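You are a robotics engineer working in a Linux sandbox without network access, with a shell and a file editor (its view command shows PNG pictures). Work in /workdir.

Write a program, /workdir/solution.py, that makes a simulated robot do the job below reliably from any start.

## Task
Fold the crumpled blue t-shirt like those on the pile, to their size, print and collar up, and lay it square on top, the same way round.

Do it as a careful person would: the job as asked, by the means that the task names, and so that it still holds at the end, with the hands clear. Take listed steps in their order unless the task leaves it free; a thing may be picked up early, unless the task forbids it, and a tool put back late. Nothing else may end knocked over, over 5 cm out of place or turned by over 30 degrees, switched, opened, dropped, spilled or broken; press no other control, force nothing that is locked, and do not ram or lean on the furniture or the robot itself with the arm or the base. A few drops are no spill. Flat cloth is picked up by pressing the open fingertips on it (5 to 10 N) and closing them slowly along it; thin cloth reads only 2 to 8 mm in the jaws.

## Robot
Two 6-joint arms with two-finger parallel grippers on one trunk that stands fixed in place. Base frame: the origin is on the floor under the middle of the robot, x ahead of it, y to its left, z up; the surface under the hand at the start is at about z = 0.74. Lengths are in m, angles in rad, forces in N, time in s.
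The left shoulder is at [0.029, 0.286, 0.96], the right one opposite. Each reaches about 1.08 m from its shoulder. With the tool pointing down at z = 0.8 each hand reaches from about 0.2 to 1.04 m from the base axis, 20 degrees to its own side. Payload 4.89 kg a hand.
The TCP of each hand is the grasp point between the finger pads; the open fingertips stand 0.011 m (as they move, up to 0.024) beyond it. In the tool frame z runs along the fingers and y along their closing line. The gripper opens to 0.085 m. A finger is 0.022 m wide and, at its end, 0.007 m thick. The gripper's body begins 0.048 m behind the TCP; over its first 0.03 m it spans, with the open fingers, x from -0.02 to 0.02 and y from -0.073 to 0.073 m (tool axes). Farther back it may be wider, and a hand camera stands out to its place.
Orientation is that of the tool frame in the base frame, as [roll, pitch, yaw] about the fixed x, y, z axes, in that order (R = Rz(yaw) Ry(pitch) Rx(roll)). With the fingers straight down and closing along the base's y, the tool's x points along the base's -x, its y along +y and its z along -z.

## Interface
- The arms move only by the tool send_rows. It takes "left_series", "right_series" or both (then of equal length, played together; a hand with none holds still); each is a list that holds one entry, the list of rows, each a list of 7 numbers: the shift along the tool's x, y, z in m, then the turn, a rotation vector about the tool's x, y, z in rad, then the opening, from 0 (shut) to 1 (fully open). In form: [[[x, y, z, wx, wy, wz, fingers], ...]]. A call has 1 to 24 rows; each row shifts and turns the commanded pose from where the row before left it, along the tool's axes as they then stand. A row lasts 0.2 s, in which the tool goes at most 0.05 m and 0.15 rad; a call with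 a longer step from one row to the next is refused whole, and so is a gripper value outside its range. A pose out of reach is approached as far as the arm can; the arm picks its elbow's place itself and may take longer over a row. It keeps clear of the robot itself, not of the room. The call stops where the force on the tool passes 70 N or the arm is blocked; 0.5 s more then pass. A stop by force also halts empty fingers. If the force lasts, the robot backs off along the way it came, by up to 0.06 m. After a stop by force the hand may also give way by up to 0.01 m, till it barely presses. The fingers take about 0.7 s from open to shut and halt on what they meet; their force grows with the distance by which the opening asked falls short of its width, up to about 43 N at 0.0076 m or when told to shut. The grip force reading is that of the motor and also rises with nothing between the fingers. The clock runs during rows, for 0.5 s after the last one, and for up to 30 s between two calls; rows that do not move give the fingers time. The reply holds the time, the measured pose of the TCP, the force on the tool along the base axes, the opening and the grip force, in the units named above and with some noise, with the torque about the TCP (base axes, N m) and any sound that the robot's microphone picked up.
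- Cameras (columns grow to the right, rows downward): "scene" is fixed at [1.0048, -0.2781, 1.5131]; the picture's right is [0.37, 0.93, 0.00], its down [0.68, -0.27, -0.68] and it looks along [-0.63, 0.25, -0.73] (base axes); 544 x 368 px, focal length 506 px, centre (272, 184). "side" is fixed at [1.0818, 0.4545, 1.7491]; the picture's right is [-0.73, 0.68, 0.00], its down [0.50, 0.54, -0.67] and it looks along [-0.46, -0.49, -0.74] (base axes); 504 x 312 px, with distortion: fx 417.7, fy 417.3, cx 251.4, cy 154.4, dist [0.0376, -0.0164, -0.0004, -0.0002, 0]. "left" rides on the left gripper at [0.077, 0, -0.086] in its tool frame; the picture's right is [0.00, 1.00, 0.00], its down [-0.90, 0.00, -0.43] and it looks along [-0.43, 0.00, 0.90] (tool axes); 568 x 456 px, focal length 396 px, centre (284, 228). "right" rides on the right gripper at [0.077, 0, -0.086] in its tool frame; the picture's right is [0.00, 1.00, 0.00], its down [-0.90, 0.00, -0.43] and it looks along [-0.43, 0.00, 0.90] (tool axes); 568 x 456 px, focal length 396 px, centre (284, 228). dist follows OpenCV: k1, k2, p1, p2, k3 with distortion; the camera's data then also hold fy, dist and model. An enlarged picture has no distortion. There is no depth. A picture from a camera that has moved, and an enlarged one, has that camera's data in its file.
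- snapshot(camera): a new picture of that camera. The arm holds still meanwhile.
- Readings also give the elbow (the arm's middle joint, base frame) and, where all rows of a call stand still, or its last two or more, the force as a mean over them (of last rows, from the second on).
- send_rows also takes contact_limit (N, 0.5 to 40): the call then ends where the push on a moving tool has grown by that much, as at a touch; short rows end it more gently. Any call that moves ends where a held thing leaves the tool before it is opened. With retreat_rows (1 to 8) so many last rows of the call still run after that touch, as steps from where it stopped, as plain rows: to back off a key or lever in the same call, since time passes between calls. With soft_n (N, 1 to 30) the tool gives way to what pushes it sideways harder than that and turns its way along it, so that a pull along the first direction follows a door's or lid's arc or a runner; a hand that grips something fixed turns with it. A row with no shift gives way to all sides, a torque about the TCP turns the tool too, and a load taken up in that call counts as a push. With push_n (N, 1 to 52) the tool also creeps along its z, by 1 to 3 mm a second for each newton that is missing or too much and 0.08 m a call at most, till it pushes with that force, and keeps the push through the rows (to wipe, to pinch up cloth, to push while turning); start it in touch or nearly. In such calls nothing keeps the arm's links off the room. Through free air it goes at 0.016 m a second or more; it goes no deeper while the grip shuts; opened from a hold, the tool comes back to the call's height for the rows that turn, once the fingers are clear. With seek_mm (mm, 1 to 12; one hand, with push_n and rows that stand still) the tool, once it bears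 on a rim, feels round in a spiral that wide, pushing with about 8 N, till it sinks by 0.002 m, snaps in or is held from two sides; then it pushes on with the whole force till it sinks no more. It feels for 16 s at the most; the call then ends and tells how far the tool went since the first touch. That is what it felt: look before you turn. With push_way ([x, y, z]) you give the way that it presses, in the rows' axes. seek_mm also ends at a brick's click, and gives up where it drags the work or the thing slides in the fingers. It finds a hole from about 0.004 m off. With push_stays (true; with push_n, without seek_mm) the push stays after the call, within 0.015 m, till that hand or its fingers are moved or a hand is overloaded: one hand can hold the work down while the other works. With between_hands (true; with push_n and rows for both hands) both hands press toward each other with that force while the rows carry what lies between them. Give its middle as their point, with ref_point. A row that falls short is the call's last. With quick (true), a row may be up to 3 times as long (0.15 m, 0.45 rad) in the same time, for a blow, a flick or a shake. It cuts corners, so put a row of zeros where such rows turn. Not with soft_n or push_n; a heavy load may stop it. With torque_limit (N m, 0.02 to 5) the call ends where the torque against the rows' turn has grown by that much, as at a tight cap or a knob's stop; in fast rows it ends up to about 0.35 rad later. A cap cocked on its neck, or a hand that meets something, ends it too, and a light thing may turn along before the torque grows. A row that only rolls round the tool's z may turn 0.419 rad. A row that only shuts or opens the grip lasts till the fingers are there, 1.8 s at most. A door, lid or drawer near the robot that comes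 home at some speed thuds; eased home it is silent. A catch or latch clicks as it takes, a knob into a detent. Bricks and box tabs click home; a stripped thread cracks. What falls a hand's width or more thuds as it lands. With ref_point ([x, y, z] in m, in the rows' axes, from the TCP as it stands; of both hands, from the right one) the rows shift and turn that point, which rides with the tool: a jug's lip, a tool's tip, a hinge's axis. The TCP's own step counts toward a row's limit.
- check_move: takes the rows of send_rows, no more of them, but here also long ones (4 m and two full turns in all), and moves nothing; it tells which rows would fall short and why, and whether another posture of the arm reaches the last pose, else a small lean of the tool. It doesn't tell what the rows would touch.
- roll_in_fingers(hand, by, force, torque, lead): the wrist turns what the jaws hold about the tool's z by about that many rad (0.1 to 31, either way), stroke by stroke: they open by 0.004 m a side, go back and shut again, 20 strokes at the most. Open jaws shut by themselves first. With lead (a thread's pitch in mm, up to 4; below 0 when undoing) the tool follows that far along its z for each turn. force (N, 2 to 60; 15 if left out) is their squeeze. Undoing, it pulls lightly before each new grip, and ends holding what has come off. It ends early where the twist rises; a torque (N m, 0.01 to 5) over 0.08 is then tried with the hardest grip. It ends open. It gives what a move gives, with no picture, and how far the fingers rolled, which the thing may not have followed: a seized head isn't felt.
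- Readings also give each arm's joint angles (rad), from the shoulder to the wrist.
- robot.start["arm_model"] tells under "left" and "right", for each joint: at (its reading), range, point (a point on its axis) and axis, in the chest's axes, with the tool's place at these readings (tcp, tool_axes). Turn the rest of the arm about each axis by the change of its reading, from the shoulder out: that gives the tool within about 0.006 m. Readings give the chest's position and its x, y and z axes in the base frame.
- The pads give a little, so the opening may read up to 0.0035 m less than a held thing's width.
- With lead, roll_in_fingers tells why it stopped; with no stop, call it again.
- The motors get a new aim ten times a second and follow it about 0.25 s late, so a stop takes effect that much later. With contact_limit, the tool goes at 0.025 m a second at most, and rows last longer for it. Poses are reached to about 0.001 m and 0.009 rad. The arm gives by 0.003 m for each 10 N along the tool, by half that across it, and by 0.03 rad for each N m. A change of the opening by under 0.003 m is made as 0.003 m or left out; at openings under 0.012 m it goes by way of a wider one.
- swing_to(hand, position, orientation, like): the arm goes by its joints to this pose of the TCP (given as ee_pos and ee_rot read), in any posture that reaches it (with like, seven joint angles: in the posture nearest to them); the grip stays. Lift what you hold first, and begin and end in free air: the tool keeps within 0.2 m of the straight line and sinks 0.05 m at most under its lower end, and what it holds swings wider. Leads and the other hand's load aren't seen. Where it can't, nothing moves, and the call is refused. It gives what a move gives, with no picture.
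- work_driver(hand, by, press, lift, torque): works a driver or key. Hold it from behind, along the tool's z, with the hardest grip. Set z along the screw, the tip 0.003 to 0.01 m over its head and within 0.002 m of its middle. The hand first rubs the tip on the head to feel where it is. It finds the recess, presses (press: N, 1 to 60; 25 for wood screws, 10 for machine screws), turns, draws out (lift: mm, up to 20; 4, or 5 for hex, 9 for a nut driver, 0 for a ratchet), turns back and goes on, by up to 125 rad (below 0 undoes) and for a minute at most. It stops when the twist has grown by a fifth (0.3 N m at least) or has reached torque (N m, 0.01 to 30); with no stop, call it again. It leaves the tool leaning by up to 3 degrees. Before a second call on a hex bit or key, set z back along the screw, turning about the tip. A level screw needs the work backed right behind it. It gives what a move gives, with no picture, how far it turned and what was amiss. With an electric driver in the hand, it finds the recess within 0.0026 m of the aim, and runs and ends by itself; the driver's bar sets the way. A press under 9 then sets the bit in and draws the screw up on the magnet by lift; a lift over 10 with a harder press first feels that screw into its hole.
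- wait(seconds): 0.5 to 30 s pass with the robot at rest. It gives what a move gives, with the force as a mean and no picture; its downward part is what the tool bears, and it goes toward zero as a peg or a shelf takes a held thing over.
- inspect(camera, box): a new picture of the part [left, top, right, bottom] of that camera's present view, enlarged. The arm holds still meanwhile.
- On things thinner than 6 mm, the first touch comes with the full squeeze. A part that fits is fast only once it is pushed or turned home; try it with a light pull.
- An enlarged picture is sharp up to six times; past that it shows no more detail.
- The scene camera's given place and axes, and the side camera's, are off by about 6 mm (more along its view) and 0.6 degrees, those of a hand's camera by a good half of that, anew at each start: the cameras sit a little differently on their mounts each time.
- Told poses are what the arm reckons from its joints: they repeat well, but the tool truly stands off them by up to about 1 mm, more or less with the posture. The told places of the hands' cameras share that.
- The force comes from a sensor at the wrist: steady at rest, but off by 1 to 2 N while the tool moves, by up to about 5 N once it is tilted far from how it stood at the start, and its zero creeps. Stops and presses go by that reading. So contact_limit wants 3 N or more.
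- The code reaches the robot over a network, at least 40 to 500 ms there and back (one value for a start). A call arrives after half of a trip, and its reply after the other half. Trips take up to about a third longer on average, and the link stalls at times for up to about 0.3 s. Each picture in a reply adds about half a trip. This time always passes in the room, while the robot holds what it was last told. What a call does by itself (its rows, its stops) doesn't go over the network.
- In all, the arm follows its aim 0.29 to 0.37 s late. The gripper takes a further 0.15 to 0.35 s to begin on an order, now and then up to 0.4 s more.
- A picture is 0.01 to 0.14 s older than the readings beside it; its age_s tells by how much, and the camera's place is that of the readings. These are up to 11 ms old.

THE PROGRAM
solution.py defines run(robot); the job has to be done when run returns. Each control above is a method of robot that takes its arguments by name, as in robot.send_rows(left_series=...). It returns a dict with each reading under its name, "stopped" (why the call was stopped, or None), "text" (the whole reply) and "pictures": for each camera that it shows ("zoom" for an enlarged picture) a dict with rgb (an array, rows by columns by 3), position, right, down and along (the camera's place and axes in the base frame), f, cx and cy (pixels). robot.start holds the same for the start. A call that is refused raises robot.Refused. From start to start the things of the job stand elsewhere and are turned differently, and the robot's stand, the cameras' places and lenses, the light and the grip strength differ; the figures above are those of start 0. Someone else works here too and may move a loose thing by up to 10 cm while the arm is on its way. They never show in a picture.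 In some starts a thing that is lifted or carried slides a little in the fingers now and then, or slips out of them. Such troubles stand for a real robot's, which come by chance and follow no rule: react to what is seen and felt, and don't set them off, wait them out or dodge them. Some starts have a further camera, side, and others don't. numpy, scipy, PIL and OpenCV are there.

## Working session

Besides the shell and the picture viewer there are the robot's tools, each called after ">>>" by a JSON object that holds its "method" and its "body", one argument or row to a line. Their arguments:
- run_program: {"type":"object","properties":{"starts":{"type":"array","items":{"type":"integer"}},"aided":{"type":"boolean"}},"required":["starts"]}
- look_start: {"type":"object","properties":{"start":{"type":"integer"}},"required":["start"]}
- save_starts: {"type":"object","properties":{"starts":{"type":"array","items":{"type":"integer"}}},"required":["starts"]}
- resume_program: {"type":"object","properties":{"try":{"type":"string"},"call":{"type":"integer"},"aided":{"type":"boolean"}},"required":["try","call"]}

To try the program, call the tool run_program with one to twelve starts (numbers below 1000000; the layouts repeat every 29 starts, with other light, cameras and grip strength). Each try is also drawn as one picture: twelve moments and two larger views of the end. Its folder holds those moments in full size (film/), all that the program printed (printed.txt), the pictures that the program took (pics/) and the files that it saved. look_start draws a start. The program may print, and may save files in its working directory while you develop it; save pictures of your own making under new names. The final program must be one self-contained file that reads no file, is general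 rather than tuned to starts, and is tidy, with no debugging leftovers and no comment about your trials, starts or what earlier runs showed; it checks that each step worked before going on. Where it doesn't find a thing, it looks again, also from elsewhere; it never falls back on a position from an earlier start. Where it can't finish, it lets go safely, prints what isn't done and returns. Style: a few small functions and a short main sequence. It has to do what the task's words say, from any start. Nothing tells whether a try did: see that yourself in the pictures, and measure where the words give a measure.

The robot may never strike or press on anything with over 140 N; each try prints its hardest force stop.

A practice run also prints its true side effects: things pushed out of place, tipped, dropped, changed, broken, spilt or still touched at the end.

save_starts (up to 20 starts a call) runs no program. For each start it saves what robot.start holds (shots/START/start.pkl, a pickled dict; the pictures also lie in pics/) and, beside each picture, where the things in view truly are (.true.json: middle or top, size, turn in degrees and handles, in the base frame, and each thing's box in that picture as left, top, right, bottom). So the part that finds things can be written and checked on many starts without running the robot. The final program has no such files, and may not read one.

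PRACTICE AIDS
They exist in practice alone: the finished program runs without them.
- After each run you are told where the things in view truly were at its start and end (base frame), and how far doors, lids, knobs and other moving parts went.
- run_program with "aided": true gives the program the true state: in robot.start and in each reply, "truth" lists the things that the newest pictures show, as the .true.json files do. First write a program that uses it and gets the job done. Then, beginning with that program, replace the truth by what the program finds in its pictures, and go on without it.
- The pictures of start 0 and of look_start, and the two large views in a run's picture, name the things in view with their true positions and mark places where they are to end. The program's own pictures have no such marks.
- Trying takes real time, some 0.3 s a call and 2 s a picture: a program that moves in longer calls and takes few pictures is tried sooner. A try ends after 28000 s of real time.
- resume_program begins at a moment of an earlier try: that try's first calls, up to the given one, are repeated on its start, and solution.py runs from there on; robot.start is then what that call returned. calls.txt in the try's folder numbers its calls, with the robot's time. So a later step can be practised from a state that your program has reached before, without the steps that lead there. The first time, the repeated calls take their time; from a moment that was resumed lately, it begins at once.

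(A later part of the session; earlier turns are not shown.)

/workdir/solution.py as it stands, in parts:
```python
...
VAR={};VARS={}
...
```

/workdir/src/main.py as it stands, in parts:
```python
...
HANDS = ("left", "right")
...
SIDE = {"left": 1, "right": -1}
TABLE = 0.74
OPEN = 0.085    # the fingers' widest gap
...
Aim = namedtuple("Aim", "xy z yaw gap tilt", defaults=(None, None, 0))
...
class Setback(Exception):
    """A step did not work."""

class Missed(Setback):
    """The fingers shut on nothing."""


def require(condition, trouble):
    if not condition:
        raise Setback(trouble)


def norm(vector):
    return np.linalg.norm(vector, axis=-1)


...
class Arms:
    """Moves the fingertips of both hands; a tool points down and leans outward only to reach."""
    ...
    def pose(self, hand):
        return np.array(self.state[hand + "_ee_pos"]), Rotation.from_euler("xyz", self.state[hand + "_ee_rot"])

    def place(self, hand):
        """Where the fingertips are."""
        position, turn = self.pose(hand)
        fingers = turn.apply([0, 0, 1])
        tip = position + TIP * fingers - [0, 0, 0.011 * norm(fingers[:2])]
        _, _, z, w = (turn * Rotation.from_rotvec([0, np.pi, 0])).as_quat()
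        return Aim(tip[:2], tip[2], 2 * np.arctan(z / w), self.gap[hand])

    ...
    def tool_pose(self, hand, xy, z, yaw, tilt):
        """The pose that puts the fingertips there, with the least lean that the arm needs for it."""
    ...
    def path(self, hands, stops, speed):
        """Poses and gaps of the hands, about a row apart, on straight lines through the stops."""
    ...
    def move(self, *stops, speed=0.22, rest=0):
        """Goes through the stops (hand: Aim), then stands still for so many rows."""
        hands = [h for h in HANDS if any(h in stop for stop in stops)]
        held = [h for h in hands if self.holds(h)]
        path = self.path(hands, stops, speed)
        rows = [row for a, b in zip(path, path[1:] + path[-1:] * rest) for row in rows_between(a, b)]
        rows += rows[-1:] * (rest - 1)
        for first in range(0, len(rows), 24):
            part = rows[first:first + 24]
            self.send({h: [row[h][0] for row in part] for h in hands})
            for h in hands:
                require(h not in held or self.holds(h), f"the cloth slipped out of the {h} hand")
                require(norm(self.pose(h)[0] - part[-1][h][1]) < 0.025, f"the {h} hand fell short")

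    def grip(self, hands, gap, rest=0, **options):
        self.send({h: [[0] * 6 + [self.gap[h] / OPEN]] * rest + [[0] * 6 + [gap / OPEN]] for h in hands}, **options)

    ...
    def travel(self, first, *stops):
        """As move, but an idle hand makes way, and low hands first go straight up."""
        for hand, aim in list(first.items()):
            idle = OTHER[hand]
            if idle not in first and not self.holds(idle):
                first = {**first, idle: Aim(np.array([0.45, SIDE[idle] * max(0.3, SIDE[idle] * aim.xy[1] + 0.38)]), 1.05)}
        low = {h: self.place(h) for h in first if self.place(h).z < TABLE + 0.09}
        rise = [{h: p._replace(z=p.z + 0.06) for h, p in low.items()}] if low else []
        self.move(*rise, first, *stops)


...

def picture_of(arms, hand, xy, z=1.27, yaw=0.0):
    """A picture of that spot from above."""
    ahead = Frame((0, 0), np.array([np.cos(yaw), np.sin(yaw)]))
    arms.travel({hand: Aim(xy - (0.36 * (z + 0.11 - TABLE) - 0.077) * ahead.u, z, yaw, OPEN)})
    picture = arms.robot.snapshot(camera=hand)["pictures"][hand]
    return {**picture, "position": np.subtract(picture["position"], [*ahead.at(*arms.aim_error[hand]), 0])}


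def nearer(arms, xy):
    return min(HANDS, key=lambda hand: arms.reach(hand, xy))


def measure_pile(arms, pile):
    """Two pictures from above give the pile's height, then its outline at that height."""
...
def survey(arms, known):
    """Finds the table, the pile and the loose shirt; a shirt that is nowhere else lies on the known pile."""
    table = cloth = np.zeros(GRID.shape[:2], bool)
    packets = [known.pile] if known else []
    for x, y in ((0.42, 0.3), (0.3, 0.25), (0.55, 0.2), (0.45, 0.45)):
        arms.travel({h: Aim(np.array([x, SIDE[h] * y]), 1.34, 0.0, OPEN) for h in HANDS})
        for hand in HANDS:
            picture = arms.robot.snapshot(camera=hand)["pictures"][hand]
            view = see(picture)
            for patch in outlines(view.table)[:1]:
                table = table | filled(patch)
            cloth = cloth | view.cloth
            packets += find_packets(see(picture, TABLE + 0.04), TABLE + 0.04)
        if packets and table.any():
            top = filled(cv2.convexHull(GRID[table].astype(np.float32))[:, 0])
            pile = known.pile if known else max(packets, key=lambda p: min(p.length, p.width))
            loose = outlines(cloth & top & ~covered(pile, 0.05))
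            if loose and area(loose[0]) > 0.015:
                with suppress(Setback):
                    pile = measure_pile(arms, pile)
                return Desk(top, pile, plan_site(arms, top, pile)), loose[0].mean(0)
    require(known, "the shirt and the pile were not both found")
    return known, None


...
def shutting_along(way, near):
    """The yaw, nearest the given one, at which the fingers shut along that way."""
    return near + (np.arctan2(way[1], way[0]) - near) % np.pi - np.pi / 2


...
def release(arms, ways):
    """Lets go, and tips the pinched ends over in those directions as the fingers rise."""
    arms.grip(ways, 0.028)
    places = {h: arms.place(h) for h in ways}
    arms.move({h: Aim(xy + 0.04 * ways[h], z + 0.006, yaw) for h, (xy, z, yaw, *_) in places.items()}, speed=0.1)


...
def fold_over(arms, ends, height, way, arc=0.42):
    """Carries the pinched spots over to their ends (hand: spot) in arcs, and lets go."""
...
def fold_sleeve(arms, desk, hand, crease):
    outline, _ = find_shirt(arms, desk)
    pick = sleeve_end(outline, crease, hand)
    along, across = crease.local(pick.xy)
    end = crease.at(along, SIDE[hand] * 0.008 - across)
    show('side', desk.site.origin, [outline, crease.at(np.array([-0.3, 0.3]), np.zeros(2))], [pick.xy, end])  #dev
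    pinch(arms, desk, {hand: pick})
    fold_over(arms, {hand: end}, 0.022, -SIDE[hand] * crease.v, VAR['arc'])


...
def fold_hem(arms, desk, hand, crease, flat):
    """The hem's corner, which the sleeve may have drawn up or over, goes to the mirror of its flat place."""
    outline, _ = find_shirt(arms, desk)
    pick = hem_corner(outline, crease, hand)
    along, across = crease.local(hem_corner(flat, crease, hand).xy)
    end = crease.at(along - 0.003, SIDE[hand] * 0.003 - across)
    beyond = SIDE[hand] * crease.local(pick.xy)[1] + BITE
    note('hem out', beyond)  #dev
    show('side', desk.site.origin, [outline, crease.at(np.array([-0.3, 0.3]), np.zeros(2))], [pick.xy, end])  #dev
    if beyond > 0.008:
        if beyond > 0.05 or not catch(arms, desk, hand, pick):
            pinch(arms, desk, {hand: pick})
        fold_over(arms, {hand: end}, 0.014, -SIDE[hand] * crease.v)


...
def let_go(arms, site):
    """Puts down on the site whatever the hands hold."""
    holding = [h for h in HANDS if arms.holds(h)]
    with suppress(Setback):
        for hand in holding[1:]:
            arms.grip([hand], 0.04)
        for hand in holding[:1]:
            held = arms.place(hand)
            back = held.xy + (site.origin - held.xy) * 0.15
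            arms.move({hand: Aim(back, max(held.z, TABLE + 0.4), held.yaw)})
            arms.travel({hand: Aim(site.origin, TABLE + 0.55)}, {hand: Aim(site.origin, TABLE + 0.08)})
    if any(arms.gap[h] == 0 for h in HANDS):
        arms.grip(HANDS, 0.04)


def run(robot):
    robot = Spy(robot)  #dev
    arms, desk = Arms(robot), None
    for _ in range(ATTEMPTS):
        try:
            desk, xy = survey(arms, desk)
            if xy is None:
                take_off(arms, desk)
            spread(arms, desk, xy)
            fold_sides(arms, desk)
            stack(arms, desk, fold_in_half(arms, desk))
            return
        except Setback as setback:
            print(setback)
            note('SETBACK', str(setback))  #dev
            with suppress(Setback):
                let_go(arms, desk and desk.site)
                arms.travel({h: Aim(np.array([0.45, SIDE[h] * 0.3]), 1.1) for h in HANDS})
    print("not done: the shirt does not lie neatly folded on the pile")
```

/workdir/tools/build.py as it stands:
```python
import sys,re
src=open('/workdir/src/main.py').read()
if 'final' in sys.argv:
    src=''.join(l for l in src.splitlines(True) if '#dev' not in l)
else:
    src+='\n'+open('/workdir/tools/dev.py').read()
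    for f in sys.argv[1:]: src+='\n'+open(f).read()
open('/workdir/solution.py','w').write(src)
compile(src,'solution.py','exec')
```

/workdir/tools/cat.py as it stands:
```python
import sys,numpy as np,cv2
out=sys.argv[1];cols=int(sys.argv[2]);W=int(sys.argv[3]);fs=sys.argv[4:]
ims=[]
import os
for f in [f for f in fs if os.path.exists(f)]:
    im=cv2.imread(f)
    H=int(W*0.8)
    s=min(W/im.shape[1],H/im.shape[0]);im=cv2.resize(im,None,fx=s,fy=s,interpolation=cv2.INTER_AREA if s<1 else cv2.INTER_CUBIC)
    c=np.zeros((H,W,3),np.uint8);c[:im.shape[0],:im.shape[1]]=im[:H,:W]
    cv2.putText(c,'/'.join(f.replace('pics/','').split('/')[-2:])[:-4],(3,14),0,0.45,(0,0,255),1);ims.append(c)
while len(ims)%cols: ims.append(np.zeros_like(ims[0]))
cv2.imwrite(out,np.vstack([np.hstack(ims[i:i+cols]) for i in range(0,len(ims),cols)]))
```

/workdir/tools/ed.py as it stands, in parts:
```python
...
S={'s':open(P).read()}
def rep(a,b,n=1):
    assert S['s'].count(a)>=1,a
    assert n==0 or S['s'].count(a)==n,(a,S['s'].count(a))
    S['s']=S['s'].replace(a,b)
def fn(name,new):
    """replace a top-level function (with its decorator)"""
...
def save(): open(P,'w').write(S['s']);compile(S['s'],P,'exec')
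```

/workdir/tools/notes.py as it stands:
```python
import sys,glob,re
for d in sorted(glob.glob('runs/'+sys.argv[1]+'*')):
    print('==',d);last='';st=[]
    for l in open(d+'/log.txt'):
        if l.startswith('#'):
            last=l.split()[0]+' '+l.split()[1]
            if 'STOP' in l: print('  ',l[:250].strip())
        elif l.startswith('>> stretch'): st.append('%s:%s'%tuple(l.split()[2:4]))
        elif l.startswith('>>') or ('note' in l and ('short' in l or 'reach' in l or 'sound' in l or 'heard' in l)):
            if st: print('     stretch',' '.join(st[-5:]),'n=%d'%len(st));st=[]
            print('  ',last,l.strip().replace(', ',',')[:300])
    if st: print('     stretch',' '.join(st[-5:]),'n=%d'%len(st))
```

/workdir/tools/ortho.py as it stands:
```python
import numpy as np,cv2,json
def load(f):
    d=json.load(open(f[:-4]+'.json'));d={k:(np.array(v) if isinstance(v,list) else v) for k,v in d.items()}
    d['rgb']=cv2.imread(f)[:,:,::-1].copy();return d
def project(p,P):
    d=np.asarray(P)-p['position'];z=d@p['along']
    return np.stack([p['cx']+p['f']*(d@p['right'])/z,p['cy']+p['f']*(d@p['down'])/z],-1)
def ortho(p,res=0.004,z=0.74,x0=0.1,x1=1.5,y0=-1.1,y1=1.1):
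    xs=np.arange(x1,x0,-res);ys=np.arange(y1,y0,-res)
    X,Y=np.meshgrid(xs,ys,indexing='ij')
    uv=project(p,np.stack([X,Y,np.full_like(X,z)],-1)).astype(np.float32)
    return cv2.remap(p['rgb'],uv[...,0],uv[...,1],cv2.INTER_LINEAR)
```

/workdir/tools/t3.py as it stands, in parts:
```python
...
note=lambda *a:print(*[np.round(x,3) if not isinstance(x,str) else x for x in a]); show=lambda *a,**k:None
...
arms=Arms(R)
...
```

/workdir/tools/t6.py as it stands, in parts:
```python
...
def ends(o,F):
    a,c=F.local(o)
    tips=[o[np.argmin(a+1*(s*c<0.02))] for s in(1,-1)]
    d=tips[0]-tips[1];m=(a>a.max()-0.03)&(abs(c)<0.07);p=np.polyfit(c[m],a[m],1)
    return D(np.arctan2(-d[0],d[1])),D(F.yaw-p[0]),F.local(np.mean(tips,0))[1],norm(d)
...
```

View /workdir/view/a.png

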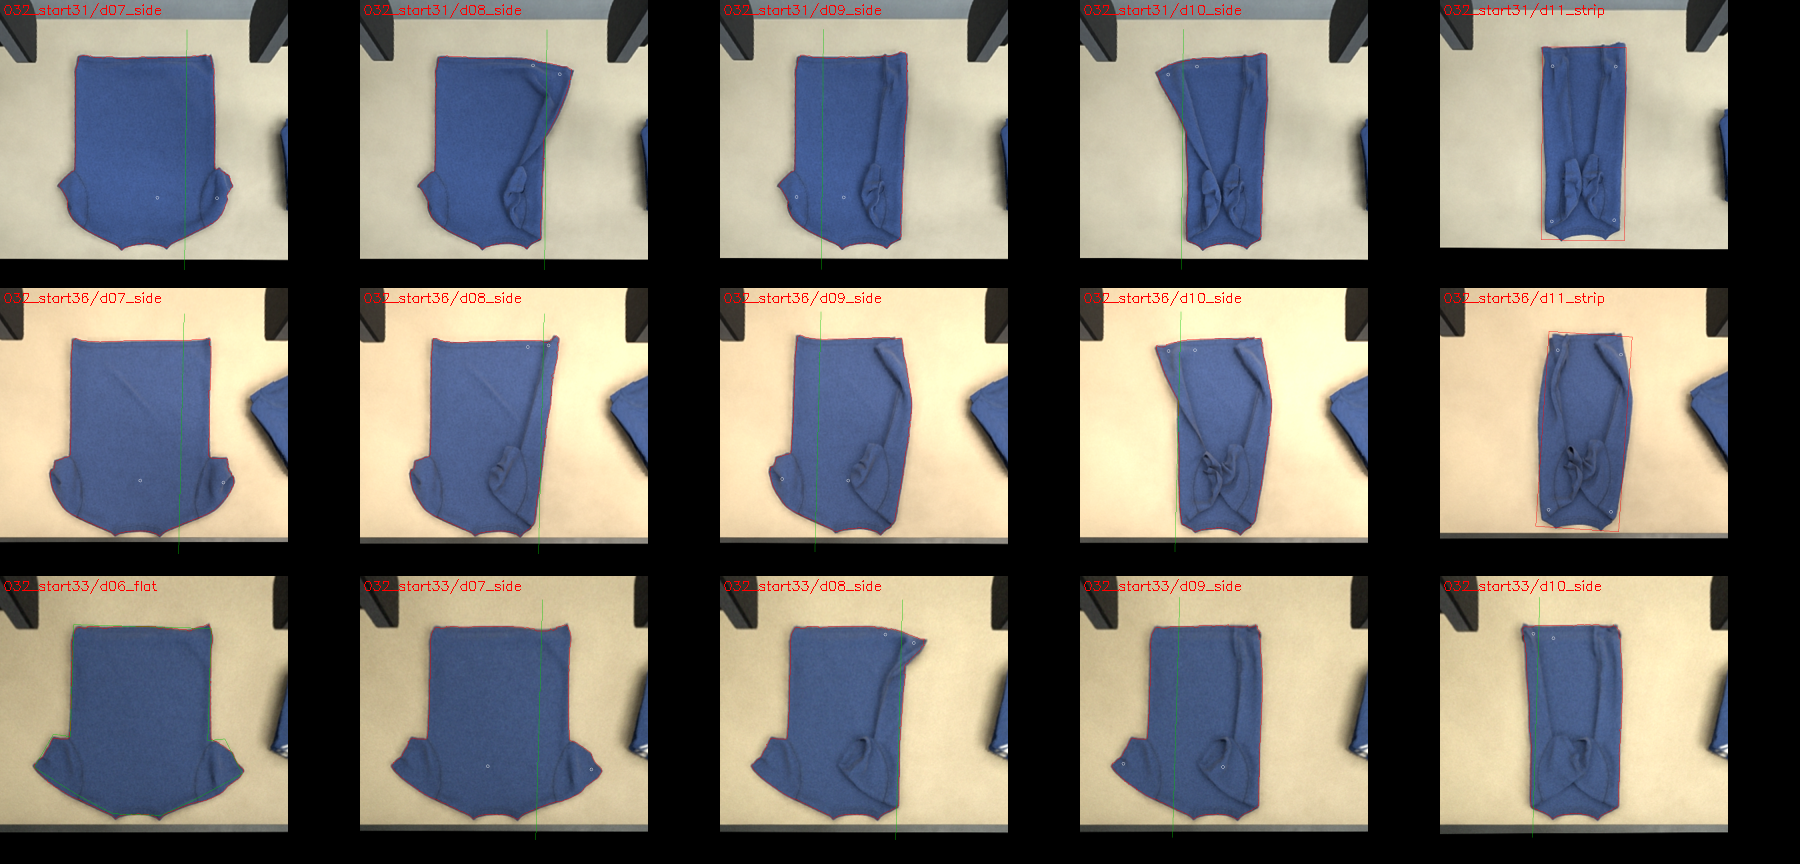

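```bash
cd /workdir && for d in $(ls runs | cut -c1-3 | uniq); do f=$(ls -d runs/${d}_* | head -1); echo "$d $(ls -d runs/${d}_* | wc -l) $(grep -o '^def [a-z_]*\(side\|hem\|sleeve\|flank\)[a-z_]*' $f/solution.py | cut -c5- | tr '\n' ' ')"; done; grep -n -A32 '^def fold_side' src/main_021.py | head -80
```

```text
002 1 
004 1 
005 12 
006 6 
007 6 
008 1 
009 1 
010 1 
011 1 
012 1 
013 1 
014 1 
015 12 
016 5 
017 1 
018 6 lay_by_sleeves lay_by_hem fold_side fold_sides 
019 6 find_hem lay_by_hem fold_side fold_sides 
020 6 hem_corner sleeve_end find_hem lay_by_hem fold_side fold_sides 
021 6 hem_corner sleeve_end find_hem lay_by_hem fold_side fold_sides 
022 6 hem_corner sleeve_end side_seam find_hem lay_by_hem fold_side fold_sides 
023 1 hem_corner sleeve_end find_hem lay_by_hem fold_side fold_sides 
024 1 hem_corner sleeve_end find_hem lay_by_hem fold_side fold_sides 
025 1 hem_corner sleeve_end find_hem lay_by_hem fold_side fold_sides 
026 1 
027 1 hem_corner sleeve_end find_hem lay_by_hem fold_side fold_sides 
028 1 hem_corner sleeve_end find_hem lay_by_hem fold_side fold_sides 
029 1 hem_corner sleeve_end find_hem lay_by_hem fold_side fold_sides 
030 1 hem_corner sleeve_end find_hem lay_by_hem fold_side fold_sides 
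031 6 hem_corner sleeve_end find_hem lay_by_hem fold_side fold_sides 
032 6 hem_corner sleeve_end find_hem lay_by_hem fold_sleeve fold_hem fold_sides 
604:def fold_side(arms, desk, outline, crease, hand):
605-    """Turns that hand's side of the shirt in over the crease: the hem's corner, then the sleeve."""
606-    for find, short, height in ((hem_corner, 0.006, 0.014), (sleeve_end, 0, 0.022)):
607-        along, across = crease.local(find(outline, crease, hand).xy)
608-        fold_in(arms, desk, hand, find, crease, crease.at(along - short, SIDE[hand] * 0.008 - across), height)
609-
610-
611:def fold_sides(arms, desk, outline, frame):
612-    width = desk.pile.width + 0.004
613-    fold_side(arms, desk, outline, Frame(frame.at(0, -width / 2), frame.u), "right")
614-    outline, _ = find_shirt(arms, desk, frame.origin)
615-    edge = edge_line(outline, frame, -1, -0.17, 0.19)
616-    note('edge', frame.local(edge.origin), np.degrees(edge.yaw - frame.yaw), -width / 2)  #dev
617-    middle = (edge.at(0, width) + frame.at(0, width / 2)) / 2
618-    fold_side(arms, desk, outline, Frame(middle, edge.u + frame.u), "left")
619-
620-
621-@retried
622-def fold_in_half(arms, desk):
623-    """Lays the collar on the hem."""
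624-    outline, _ = find_shirt(arms, desk)
625-    strip, length, width = box(outline, desk.site.u)
626-    note('strip', length, width, area(outline) / length / width)  #dev
627-    if VAR['half'] == 'collar':  #dev
628-        picks = {h: rim(outline, strip.at(0.055 - length / 2, 0), SIDE[h] * strip.v) for h in HANDS}  #dev
629-    elif VAR['half'] == 'hem_u':  #dev
630-        picks = {h: rim(outline, rim(outline, strip.at(length / 2 - 0.03, 0), SIDE[h] * strip.v).xy + 0.008 * SIDE[h] * strip.v, strip.u) for h in HANDS}  #dev
631-    else:  #dev
632-        picks = {h: corner(outline, strip.u + SIDE[h] * strip.v, 0.034) for h in HANDS}
633-    way = 1 if VAR['half'] == 'collar' else -1  #dev
634-    ends = {h: strip.at(*np.multiply(strip.local(picks[h].xy), (-1, 1.04)) + (0.008 * (way < 0), 0)) for h in HANDS}
635-    show('strip', strip.origin, [corners_of(strip, length, width)], [p.xy for p in picks.values()] + list(ends.values()))  #dev
636-    pinch(arms, desk, picks)
637-    fold_over(arms, picks, ends, 0.028, way * strip.u)
638-    return strip.at(way * length / 4, 0)
639-
640-
641-@retried
642-def stack(arms, desk, xy):
643-    """Lifts the packet by the ends of its fold, and brushes it down on the pile."""grep: runs/002_start1/solution.py: No such file or directory
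grep: runs/026_start22/solution.py: No such file or directory
```

```bash
cd /workdir && for d in 018 019 022; do f=$(ls -d runs/${d}_* | head -1); echo "== $d"; grep -A28 '^def fold_side(' $f/solution.py | head -40; done; ls runs/022_*/ | head -40
```

```text
== 018
def fold_side(arms, outline, crease, side):
    """Turns the side of the shirt and its sleeve in over the crease."""
    out = side * crease.v
    picks = [corner(outline, crease.u + 0.8 * out, 0.022), corner(outline, out - 0.3 * crease.u, 0.018)]
    hands = min(HANDS, HANDS[::-1], key=lambda pair: max(map(arms.reach, pair, picks)))
    moves = {h: (xy, xy - 2 * ((xy - crease.origin) @ out - 0.005) * out) for h, xy in zip(hands, picks)}
    show('side', outline.mean(0), [outline, crease.at(np.array([-0.3, 0.3]), np.zeros(2))], [p for m in moves.values() for p in m])  #dev
    pinch(arms, dict(zip(hands, picks)), 0.035)
    fold_over(arms, moves, 0.016)


def fold_sides(arms, desk, outline, frame):
    width = desk.pile.width + 0.004
    fold_side(arms, outline, Frame(frame.at(0, -width / 2), frame.u), -1)
    outline, _ = find_shirt(arms, desk, frame.origin)
    edge = edge_line(outline, frame, -1, -0.17, 0.19)
    note('edge', frame.local(edge.origin), np.degrees(edge.yaw - frame.yaw))  #dev
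    fold_side(arms, outline, Frame(edge.at(0, width), edge.u), 1)


@retried
def fold_in_half(arms, desk):
    """Lays the hem on the collar."""
    outline, _ = find_shirt(arms, desk)
    strip, length, width = box(outline, desk.site.u)
    note('strip', length, width, area(outline) / length / width)  #dev
    moves = {h: (strip.at(length / 2 - 0.02, SIDE[h] * (width / 2 - 0.024)),
                 strip.at(0.025 - length / 2, SIDE[h] * (width / 2 - 0.024))) for h in HANDS}
    show('strip', strip.origin, [corners_of(strip, length, width)], [p for m in moves.values() for p in m])  #dev
== 019
def fold_side(arms, desk, outline, crease, hand):
    """Turns that hand's side of the shirt in over the crease: the sleeve, then the hem's corner."""
    out = SIDE[hand] * crease.v
    sleeve = rim(outline, corner(outline, out - 0.2 * crease.u).xy, out)
    hem = rim(outline, corner(outline, crease.u + 0.8 * out).xy, out)
    end = lambda pick: pick.xy - (2 * (pick.xy - crease.origin) @ out - 0.006) * out
    show('side', outline.mean(0), [outline, crease.at(np.array([-0.3, 0.3]), np.zeros(2))], [sleeve.xy, hem.xy, end(sleeve), end(hem)])  #dev
    if VAR['two']:  #dev
        picks = {hand: sleeve, OTHER[hand]: hem} if VAR['two'] == 1 else {hand: hem, OTHER[hand]: sleeve}  #dev
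        pinch(arms, picks)  #dev
        return fold_over(arms, picks, {h: end(p) for h, p in picks.items()}, 0.018)  #dev
    for pick, height in ((sleeve, 0.02), (hem, 0.014)):
        pinch(arms, {hand: pick})
        fold_over(arms, {hand: pick}, {hand: end(pick)}, height)
        if pick is sleeve: find_shirt(arms, desk); show('half', outline.mean(0), [outline])  #dev


def fold_sides(arms, desk, outline, frame):
    width = desk.pile.width + 0.004
    fold_side(arms, desk, outline, Frame(frame.at(0, -width / 2), frame.u), "right")
    outline, _ = find_shirt(arms, desk, frame.origin)
    edge = edge_line(outline, frame, -1, -0.17, 0.19)
    note('edge', frame.local(edge.origin), np.degrees(edge.yaw - frame.yaw), -width / 2)  #dev
    fold_side(arms, desk, outline, Frame(edge.at(0, width), edge.u), "left")


@retried
def fold_in_half(arms, desk):
    """Lays the collar on the hem."""
== 022
def fold_side(arms, desk, outline, crease, hand):
    """Turns that hand's side of the shirt in over the crease: the seam, the sleeve, and the hem's corner if it lags."""
    for find, height in ((side_seam, 0.014), (sleeve_end, 0.022), (hem_corner, 0.014))[VAR[hand] == 0:]:
        fold_in(arms, desk, hand, find, crease, outline, height)


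def fold_sides(arms, desk):
    calibrate(arms, desk)
    outline, _ = find_shirt(arms, desk)
    frame = flat_frame(outline, desk.site)
    note('flat at', frame.at(0.23, 0.172), frame.at(0.23, -0.172))  #dev
    for hand in ("right", "left"):
        fold_side(arms, desk, outline, Frame(frame.at(0, SIDE[hand] * desk.pile.width / 2), frame.u), hand)


@retried
def fold_in_half(arms, desk):
    """Lays the hem on the shoulders."""
    outline, _ = find_shirt(arms, desk)
    strip, length, width = box(outline, desk.site.u)
    note('strip', length, width, area(outline) / length / width)  #dev
    way = 1 if VAR['half'] == 'collar' else -1  #dev
    picks = {h: rim(outline, rim(outline, strip.at(-way * (length / 2 - 0.045), 0), SIDE[h] * strip.v, 0.02).xy, -way * strip.u, 0.032) for h in HANDS}
    ends = {h: strip.at(*np.multiply(strip.local(picks[h].xy), (-1, 1.02)) + (0.003 * way, 0)) for h in HANDS}
    show('strip', strip.origin, [corners_of(strip, length, width)], [p.xy for p in picks.values()] + list(ends.values()))  #dev
    pinch(arms, desk, picks, 0.048)
    fold_over(arms, picks, ends, 0.026, way * strip.u)
    return strip.at(way * length / 4, 0)

runs/022_start12/:
calls.txt
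d01_pile.png
d02_heap.png
d03_tail.png
d04_triangle.png
d05_hem.png
d06_heap.png
d07_tail.png
d08_triangle.png
d09_hem.png
d10_flat.png
d11_side.png
d12_side.png
d13_side.png
d14_side.png
d15_side.png
d16_side.png
d17_strip.png
d18_pile.png
d19_packet.png
d20_final.png
film
film.png
log.txt
pics
printed.txt
solution.py

runs/022_start16/:
calls.txt
d01_pile.png
d02_heap.png
d03_tail.png
d04_triangle.png
d05_hem.png
d06_flat.png
d07_side.png
d08_side.png
d09_side.png
```

```bash
cd /workdir && python tools/notes.py 019 | grep -v 'gaps\|stretch\|hem?\|cuffs' | cut -c1-220 | head -90; python tools/cat.py view/a.png 6 300 $(for d in runs/018_* runs/019_* runs/020_* runs/021_* runs/022_*; do ls $d/*strip* 2>/dev/null | tail -1; done)
```

```text
== runs/019_start12
    >> layout 12 {'two': 1,'snap': 1}
   #7 t=None >> pile [0.529,-0.312] 10.141 0.233 0.207 0.779 [-0.033,0.006]
   #7 t=None >> site [0.56,0.09] -0.0 0.849
   #30 t=None >> SETBACK the second sleeve does not show
   #55 t=None >> SETBACK the second sleeve does not show
== runs/019_start13
    >> layout 13 {'two': 0,'snap': 1}
   #7 t=None >> pile [0.54,-0.426] -18.435 0.235 0.208 0.771 [-0.034,0.007]
   #7 t=None >> site [0.56,0.02] 0.528 0.816
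   #62 t=None >> flat 0.341 0.47 -3.115 -3.058
   #62 t=None >> misfit 0.0 0.0 False
   #74 t=161.2 >> SETBACK the fingers missed the cloth
== runs/019_start16
    >> layout 16 {'two': 2,'snap': 1}
   #7 t=None >> pile [0.52,-0.341] -1.907 0.235 0.205 0.777 [-0.033,0.009]
   #7 t=None >> site [0.56,0.07] -0.0 0.839
   #31 t=None >> SETBACK the second sleeve does not show
   #89 t=None >> flat 0.353 0.432 10.809 7.28
   #89 t=None >> misfit 84.16 0.72 False
   #94 t=163.5 >> MISS
   #99 t=169.9 >> MISS
   #104 t=176.3 >> SETBACK the fingers missed the cloth
== runs/019_start2
    >> layout 2 {'two': 0,'snap': 1}
   #7 t=None >> pile [0.521,-0.311] 1.317 0.235 0.206 0.77 [-0.033,0.006]
   #7 t=None >> site [0.56,0.1] -0.0 0.854
   #33 t=59.2 real=9/273 send_rows [14]  STOP:stopped in row 14 (right hand): the force on the tool passed its limit at 70 N (the readings are from after the stop); the commanded pose is now the measured one L [0.6208, 0
   #33 t=59.2 >> SETBACK stopped in row 14 (right hand): the force on the tool passed its limit at 70 N (the readings are from after the stop); the commanded pose is now the measured one
   #91 t=None >> flat 0.342 0.481 -0.462 -1.978
   #91 t=None >> misfit 0.0 0.0 False
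   #107 t=None >> edge [0.0,-0.106] -2.772 -0.105
   #119 t=221.9 >> SETBACK the fingers missed the cloth
== runs/019_start21
    >> layout 21 {'two': 0,'snap': 1}
   #7 t=None >> pile [0.436,-0.344] -0.0 0.236 0.205 0.774 [-0.034,0.007]
   #7 t=None >> site [0.56,0.07] -0.0 0.839
   #49 t=None >> flat 0.347 0.488 -0.139 -0.13
   #49 t=None >> misfit 0.0 0.0 False
   #61 t=110.5 >> SETBACK the fingers missed the cloth
== runs/019_start24
    >> layout 24 {'two': 1,'snap': 1}
   #7 t=None >> pile [0.586,-0.323] -1.245 0.235 0.206 0.785 [-0.033,0.009]
   #7 t=None >> site [0.56,0.08] -0.0 0.844
   #50 t=None >> flat 0.345 0.472 -2.742 -0.244
   #50 t=None >> misfit 0.0 0.0 False
   #55 t=110.2 >> SETBACK the fingers missed the cloth
```

View /workdir/view/a.png

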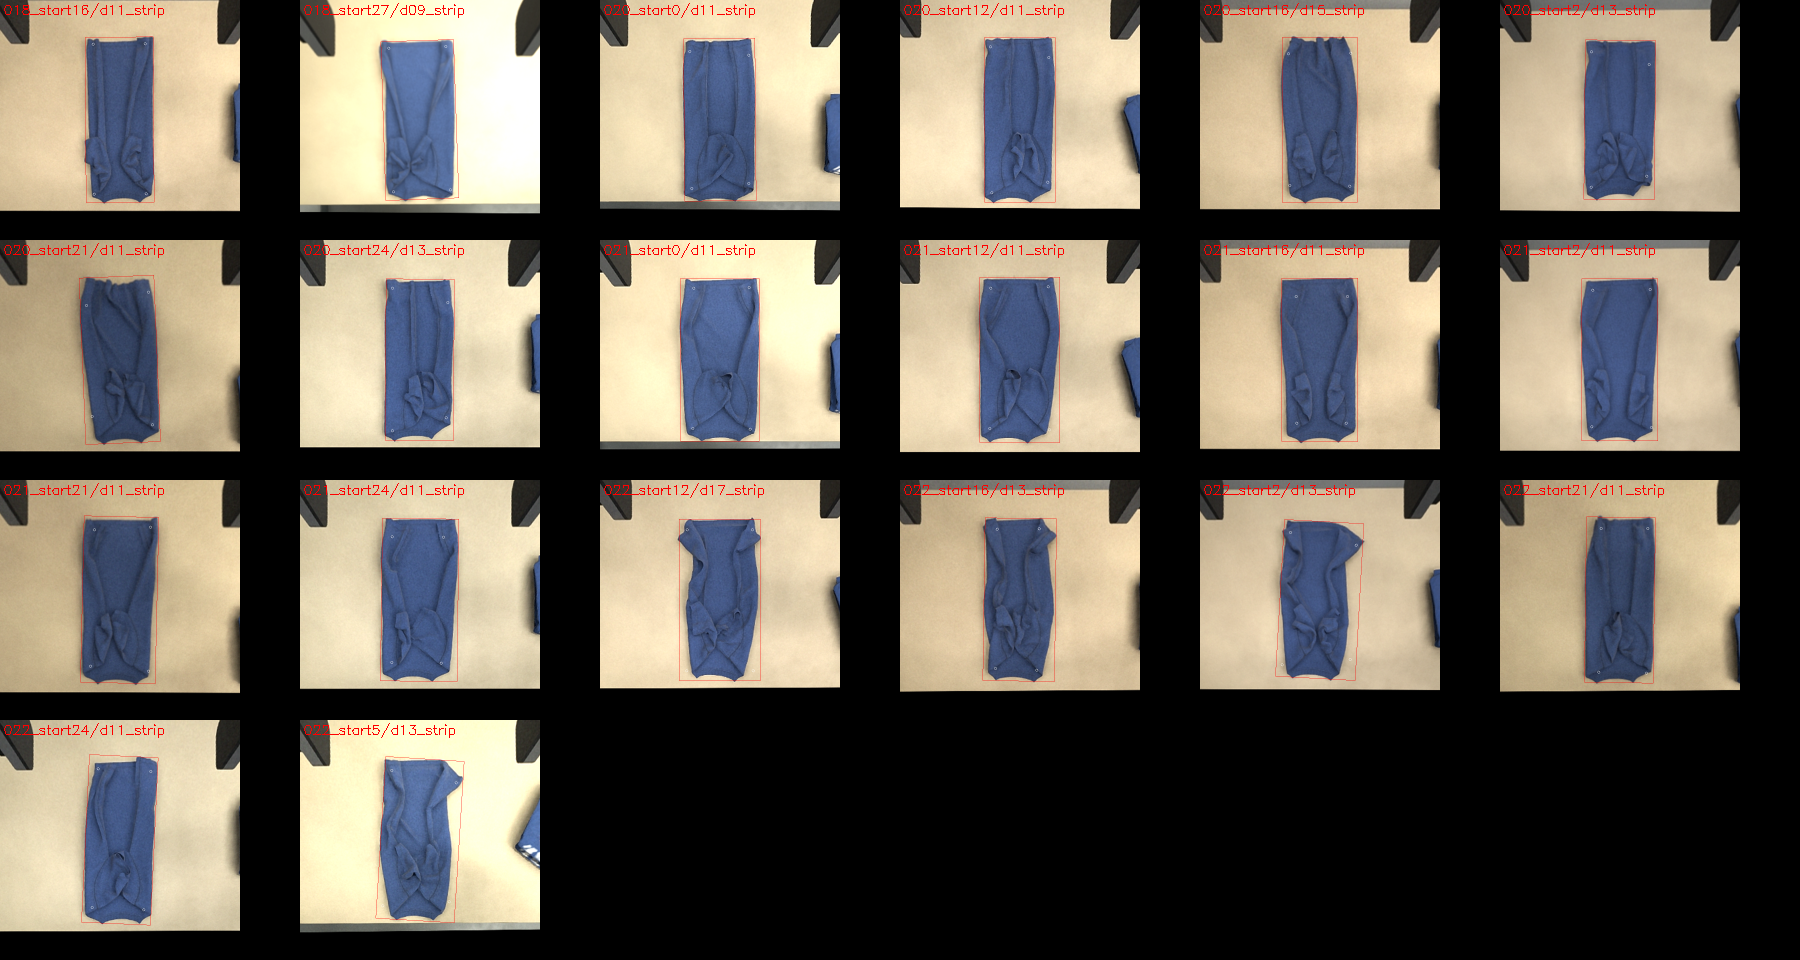

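```bash
cd /workdir && ls runs/032_start31/film runs/032_start31/pics | tail -60; cat runs/032_start31/printed.txt; python tools/cat.py view/a.png 3 600 runs/032_start31/d1[34]* $(ls runs/032_start31/pics/*scene.png | tail -1) $(ls runs/032_start31/pics/*right.png | tail -1) $(ls runs/032_start31/pics/*side.png | tail -1) runs/032_start31/d12*
```

```text
044_right.json
044_right.png
060_left.json
060_left.png
064_left.json
064_left.png
065_right.json
065_right.png
079_left.json
079_left.png
082_left.json
082_left.png
084_left.json
084_left.png
086_left.json
086_left.png
088_left.json
088_left.png
092_right.json
092_right.png
098_left.json
098_left.png
102_right.json
102_right.png
108_left.json
108_left.png
111_left.json
111_left.png
117_left.json
117_left.png
121_left.json
121_left.png
127_left.json
127_left.png
130_left.json
130_left.png
131_right.json
131_right.png
137_right.json
137_right.png
139_right.json
139_right.png
142_right.json
142_right.png
144_right.json
144_right.png
147_left.json
147_left.png
148_right.json
148_right.png
152_scene.json
152_scene.png
153_side.json
153_side.png
157_right.json
157_right.png
158_scene.json
158_scene.png
159_side.json
159_side.png
```

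View /workdir/view/a.png

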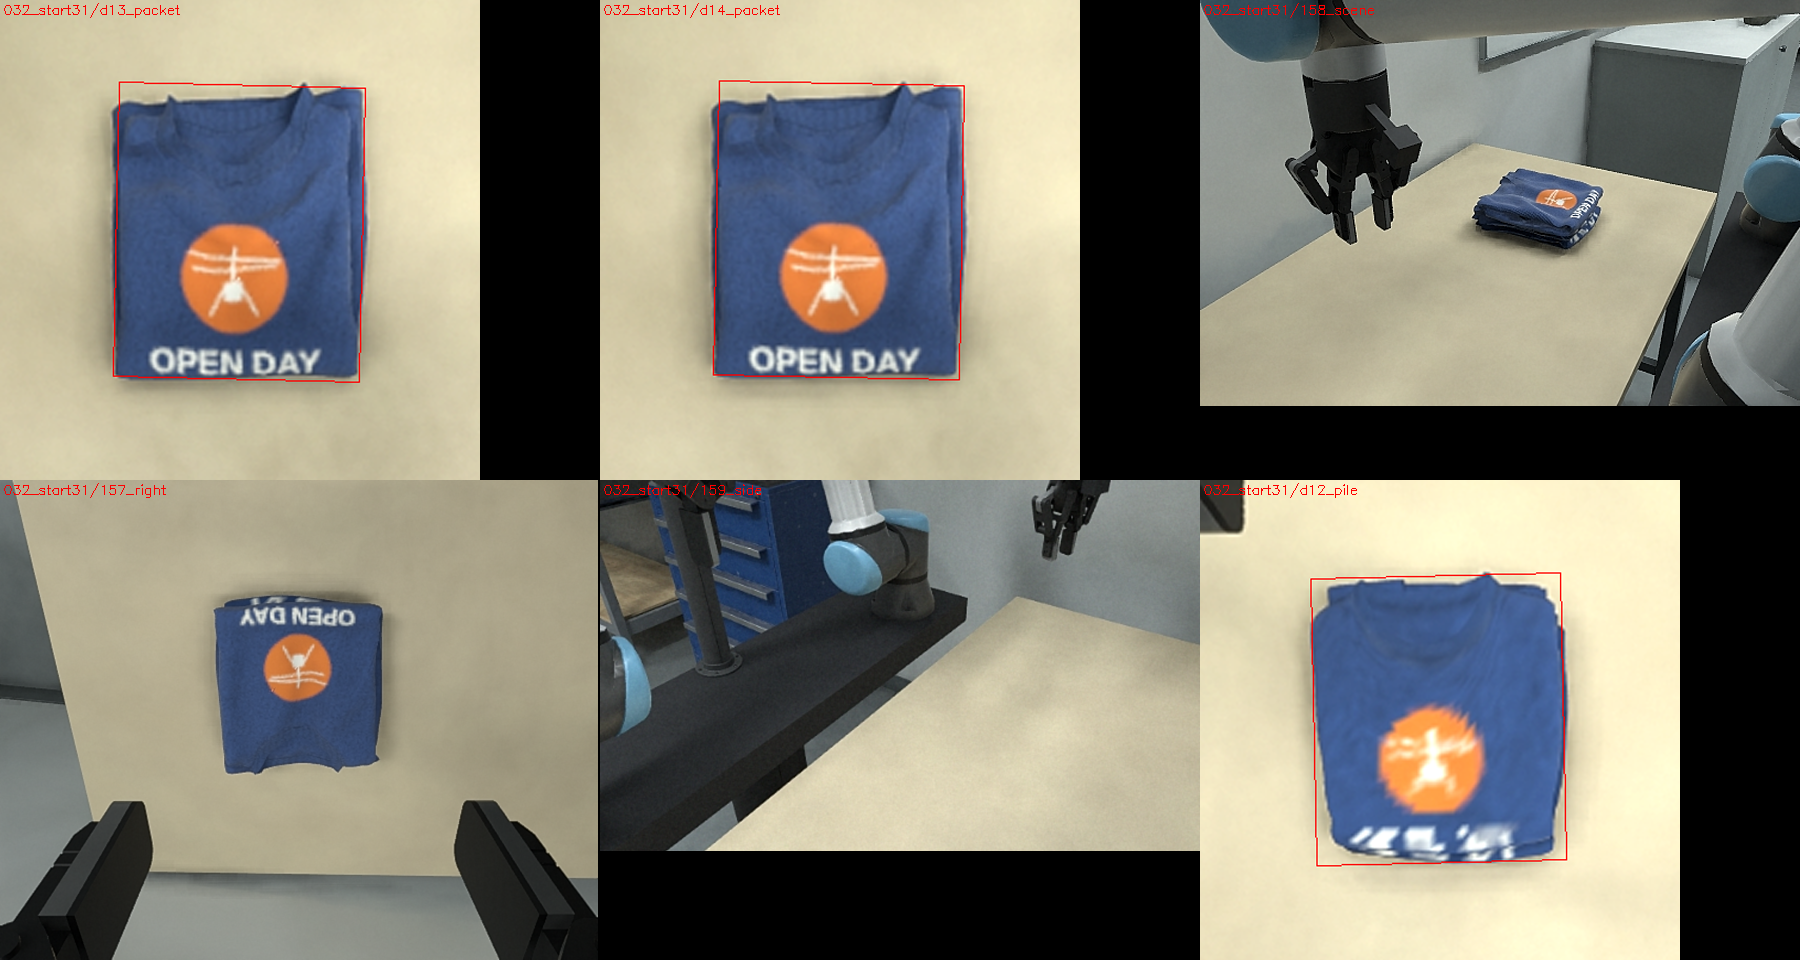

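```bash
cd /workdir && cp src/main.py src/main_032.py && cat tools/ed.py && python - <<'E'
import sys; sys.path.insert(0,'tools')
from ed import *
rep('''class Missed(Setback):
    """The fingers shut on nothing."""
''','''class Missed(Setback):
    """The fingers shut on nothing."""


class Short(Setback):
    """A hand did not get to its aim."""
''')
rep('''                require(norm(self.pose(h)[0] - part[-1][h][1]) < 0.025, f"the {h} hand fell short")
''','''                require(norm(self.pose(h)[0] - part[-1][h][1]) < 0.025, f"the {h} hand fell short", Short)
''')
rep('''def require(condition, trouble):
    if not condition:
        raise Setback(trouble)
''','''def require(condition, trouble, kind=Setback):
    if not condition:
        raise kind(trouble)
''')
rep('''max(0.3, SIDE[idle] * aim.xy[1] + 0.38)]), 1.05)}''','''np.clip(SIDE[idle] * aim.xy[1] + 0.58, 0.35, 0.85)]), 1.05)}''')
fn('picture_of','''def picture_of(arms, hand, xy, z=1.27, yaw=0.0):
    """A picture of that spot from above, or from as near as the arm gets."""
    aim = Aim(xy, z, yaw, OPEN)
    for _ in range(12):
        position, turn = arms.tool_pose(hand, aim.xy, z, yaw, 0)
        eye, look = position + turn.apply([0.077, 0, -0.086]), turn.apply([-0.36, 0, 1])
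        aim = aim._replace(xy=aim.xy + 0.25 * (xy - eye[:2] - look[:2] * (TABLE - eye[2]) / look[2]))
    with suppress(Short):
        arms.travel({hand: aim})
    picture = arms.robot.snapshot(camera=hand)["pictures"][hand]
    error = Rotation.from_rotvec([0, 0, yaw]).apply([*arms.aim_error[hand], 0])
    return {**picture, "position": picture["position"] - error}
''')
fn('fold_over','''def fold_over(arms, ends, height, way, tug=0):
    """Carries the pinched spots over to their ends (hand: spot) in arcs, and lets go.

    The arcs end beyond that by the tug, which draws the flap straight."""
    stops = []
    for share in np.linspace(0, 1, 9)[1:]:
        stops.append({})
        for h, end in ends.items():
            xy, _, yaw, *_ = arms.place(h)
            turn = shutting_along(way, yaw) - yaw
            stops[-1][h] = Aim(xy + (end + tug - xy) * (1 - np.cos(np.pi * share)) / 2,
                               TABLE + height * share + 0.42 * norm(end - xy) * np.sin(np.pi * share),
                               yaw + share * turn * (abs(turn) < 0.9))
    arms.move(*stops, {h: stops[-1][h]._replace(xy=end) for h, end in ends.items()}, speed=0.16)
    release(arms, {h: way for h in ends})
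''')
rep(", -SIDE[hand] * crease.v, VAR['arc'])",", -SIDE[hand] * crease.v)")
rep("fold_over(arms, {hand: end}, 0.014, -SIDE[hand] * crease.v)","fold_over(arms, {hand: end}, 0.014, -SIDE[hand] * crease.v, VAR['tug'] * crease.u)")
rep("SIDE[hand] * desk.pile.width / 2), frame.u)","SIDE[hand] * (desk.pile.width / 2 - 0.002)), frame.u)")
rep('''            with suppress(Setback):
                let_go(arms, desk and desk.site)
                arms.travel({h: Aim(np.array([0.45, SIDE[h] * 0.3]), 1.1) for h in HANDS})
''','''            let_go(arms, desk and desk.site)
            clear_hands(arms)
''')
rep('''def run(robot):''','''def clear_hands(arms):
    """Takes the hands up and to their sides, singly, in case one is in the other's way."""
    for hand in 2 * sorted(HANDS, key=lambda h: -SIDE[h] * arms.place(h).xy[1]):
        with suppress(Setback):
            here = arms.place(hand)
            arms.move({hand: here._replace(z=max(here.z, TABLE + 0.15))}, {hand: Aim(np.array([0.45, SIDE[hand] * 0.5]), 1.1)})


def run(robot):''')
rep('''    if any(arms.gap[h] == 0 for h in HANDS):
        arms.grip(HANDS, 0.04)
''','''    if any(arms.gap[h] == 0 for h in HANDS):
        with suppress(Setback):
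            arms.grip(HANDS, 0.04)
''')
save()
E
cat > src/v.py <<'E'
VAR.update(snap=0); VARS=[dict(tug=0.02),dict(tug=0.035)]
ATTEMPTS=2
SOFT=("the sides are not folded straight","the shirt is not folded neatly","the shirt does not lie square on the pile")
_require=require
def require(c,t,k=Setback):
    if not c and t in SOFT: note('GATE',t)
    else: _require(c,t,k)
E
python tools/build.py src/v.py; cat tools/t3.py | head -30; python - <<'E'
import sys,pickle,glob
sys.path.insert(0,'/workdir')
import solution as S, numpy as np
f=sorted(glob.glob('/workdir/shots/*/start.pkl'))[0]
class R: start=pickle.load(open(f,'rb'))
a=S.Arms(R)
for hand,xy,z in (('right',(0.88,0.14),1.12),('right',(0.6,0.0),1.12),('left',(0.76,0.15),1.27),('right',(0.44,-0.34),1.2),('right',(0.8,-0.24),1.12),('right',(0.9,0.3),1.12)):
    xy=np.array(xy);aim=S.Aim(xy,z,0,0.085)
    for i in range(12):
        position, turn = a.tool_pose(hand, aim.xy, z, 0, 0)
        eye, look = position + turn.apply([0.077, 0, -0.086]), turn.apply([-0.36, 0, 1])
        e=(xy - eye[:2] - look[:2] * (S.TABLE - eye[2]) / look[2])
        aim = aim._replace(xy=aim.xy + 0.25 * e)
    print(hand,xy,aim.xy.round(3),e.round(3),np.degrees(np.arccos(-turn.apply([0,0,1])[2])).round(1))
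E
```

```text
import re
P='/workdir/src/main.py'
S={'s':open(P).read()}
def rep(a,b,n=1):
    assert S['s'].count(a)>=1,a
    assert n==0 or S['s'].count(a)==n,(a,S['s'].count(a))
    S['s']=S['s'].replace(a,b)
def fn(name,new):
    """replace a top-level function (with its decorator)"""
    m=re.search(r'^(@\w+\n)?def '+name+r'\(.*?(?=^\S(?!.*#dev)|\Z)',S['s'],re.S|re.M) if False else None
    L=S['s'].split('\n');i=next(k for k,l in enumerate(L) if l.startswith('def '+name+'('))
    j=i+1
    while j<len(L) and (not L[j] or L[j][0]==' '): j+=1
    while not L[j-1]: j-=1
    if L[i-1].startswith('@'): i-=1
    if not new.strip(): j+=2
    L[i:j]=new.strip('\n').split('\n') if new.strip() else [];S['s']='\n'.join(L)
def save(): open(P,'w').write(S['s']);compile(S['s'],P,'exec')
import sys,glob,pickle,time;sys.path.insert(0,'tools')
from ortho import load
exec(open('src/main.py').read());exec(open('tools/dev.py').read())
note=lambda *a:print(*[np.round(x,3) if not isinstance(x,str) else x for x in a]); show=lambda *a,**k:None
T=pickle.load(open('tools/tables.pkl','rb'))
class R: start=pickle.load(open('shots/0/start.pkl','rb'))
arms=Arms(R)
for s in range(29):
    t=T[s];pile=Packet(Frame(t['pile'],np.array([np.cos(t['yaw']),np.sin(t['yaw'])])),0.235,0.21,0.78,None)
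    print(s,end=' ');plan_site(arms,filled(t['box']),pile)
right [0.88 0.14] [0.722 0.099] [-0.002  0.   ] 9.7
right [0.6 0. ] [0.504 0.   ] [-0.004  0.   ] 0.0
left [0.76 0.15] [0.61  0.151] [-0.004 -0.001] 0.0
right [ 0.44 -0.34] [ 0.316 -0.34 ] [-0.005  0.   ] 0.0
right [ 0.8  -0.24] [ 0.704 -0.24 ] [-0.004  0.   ] 0.0
right [0.9 0.3] [0.689 0.208] [-0.    -0.002] 18.3
```

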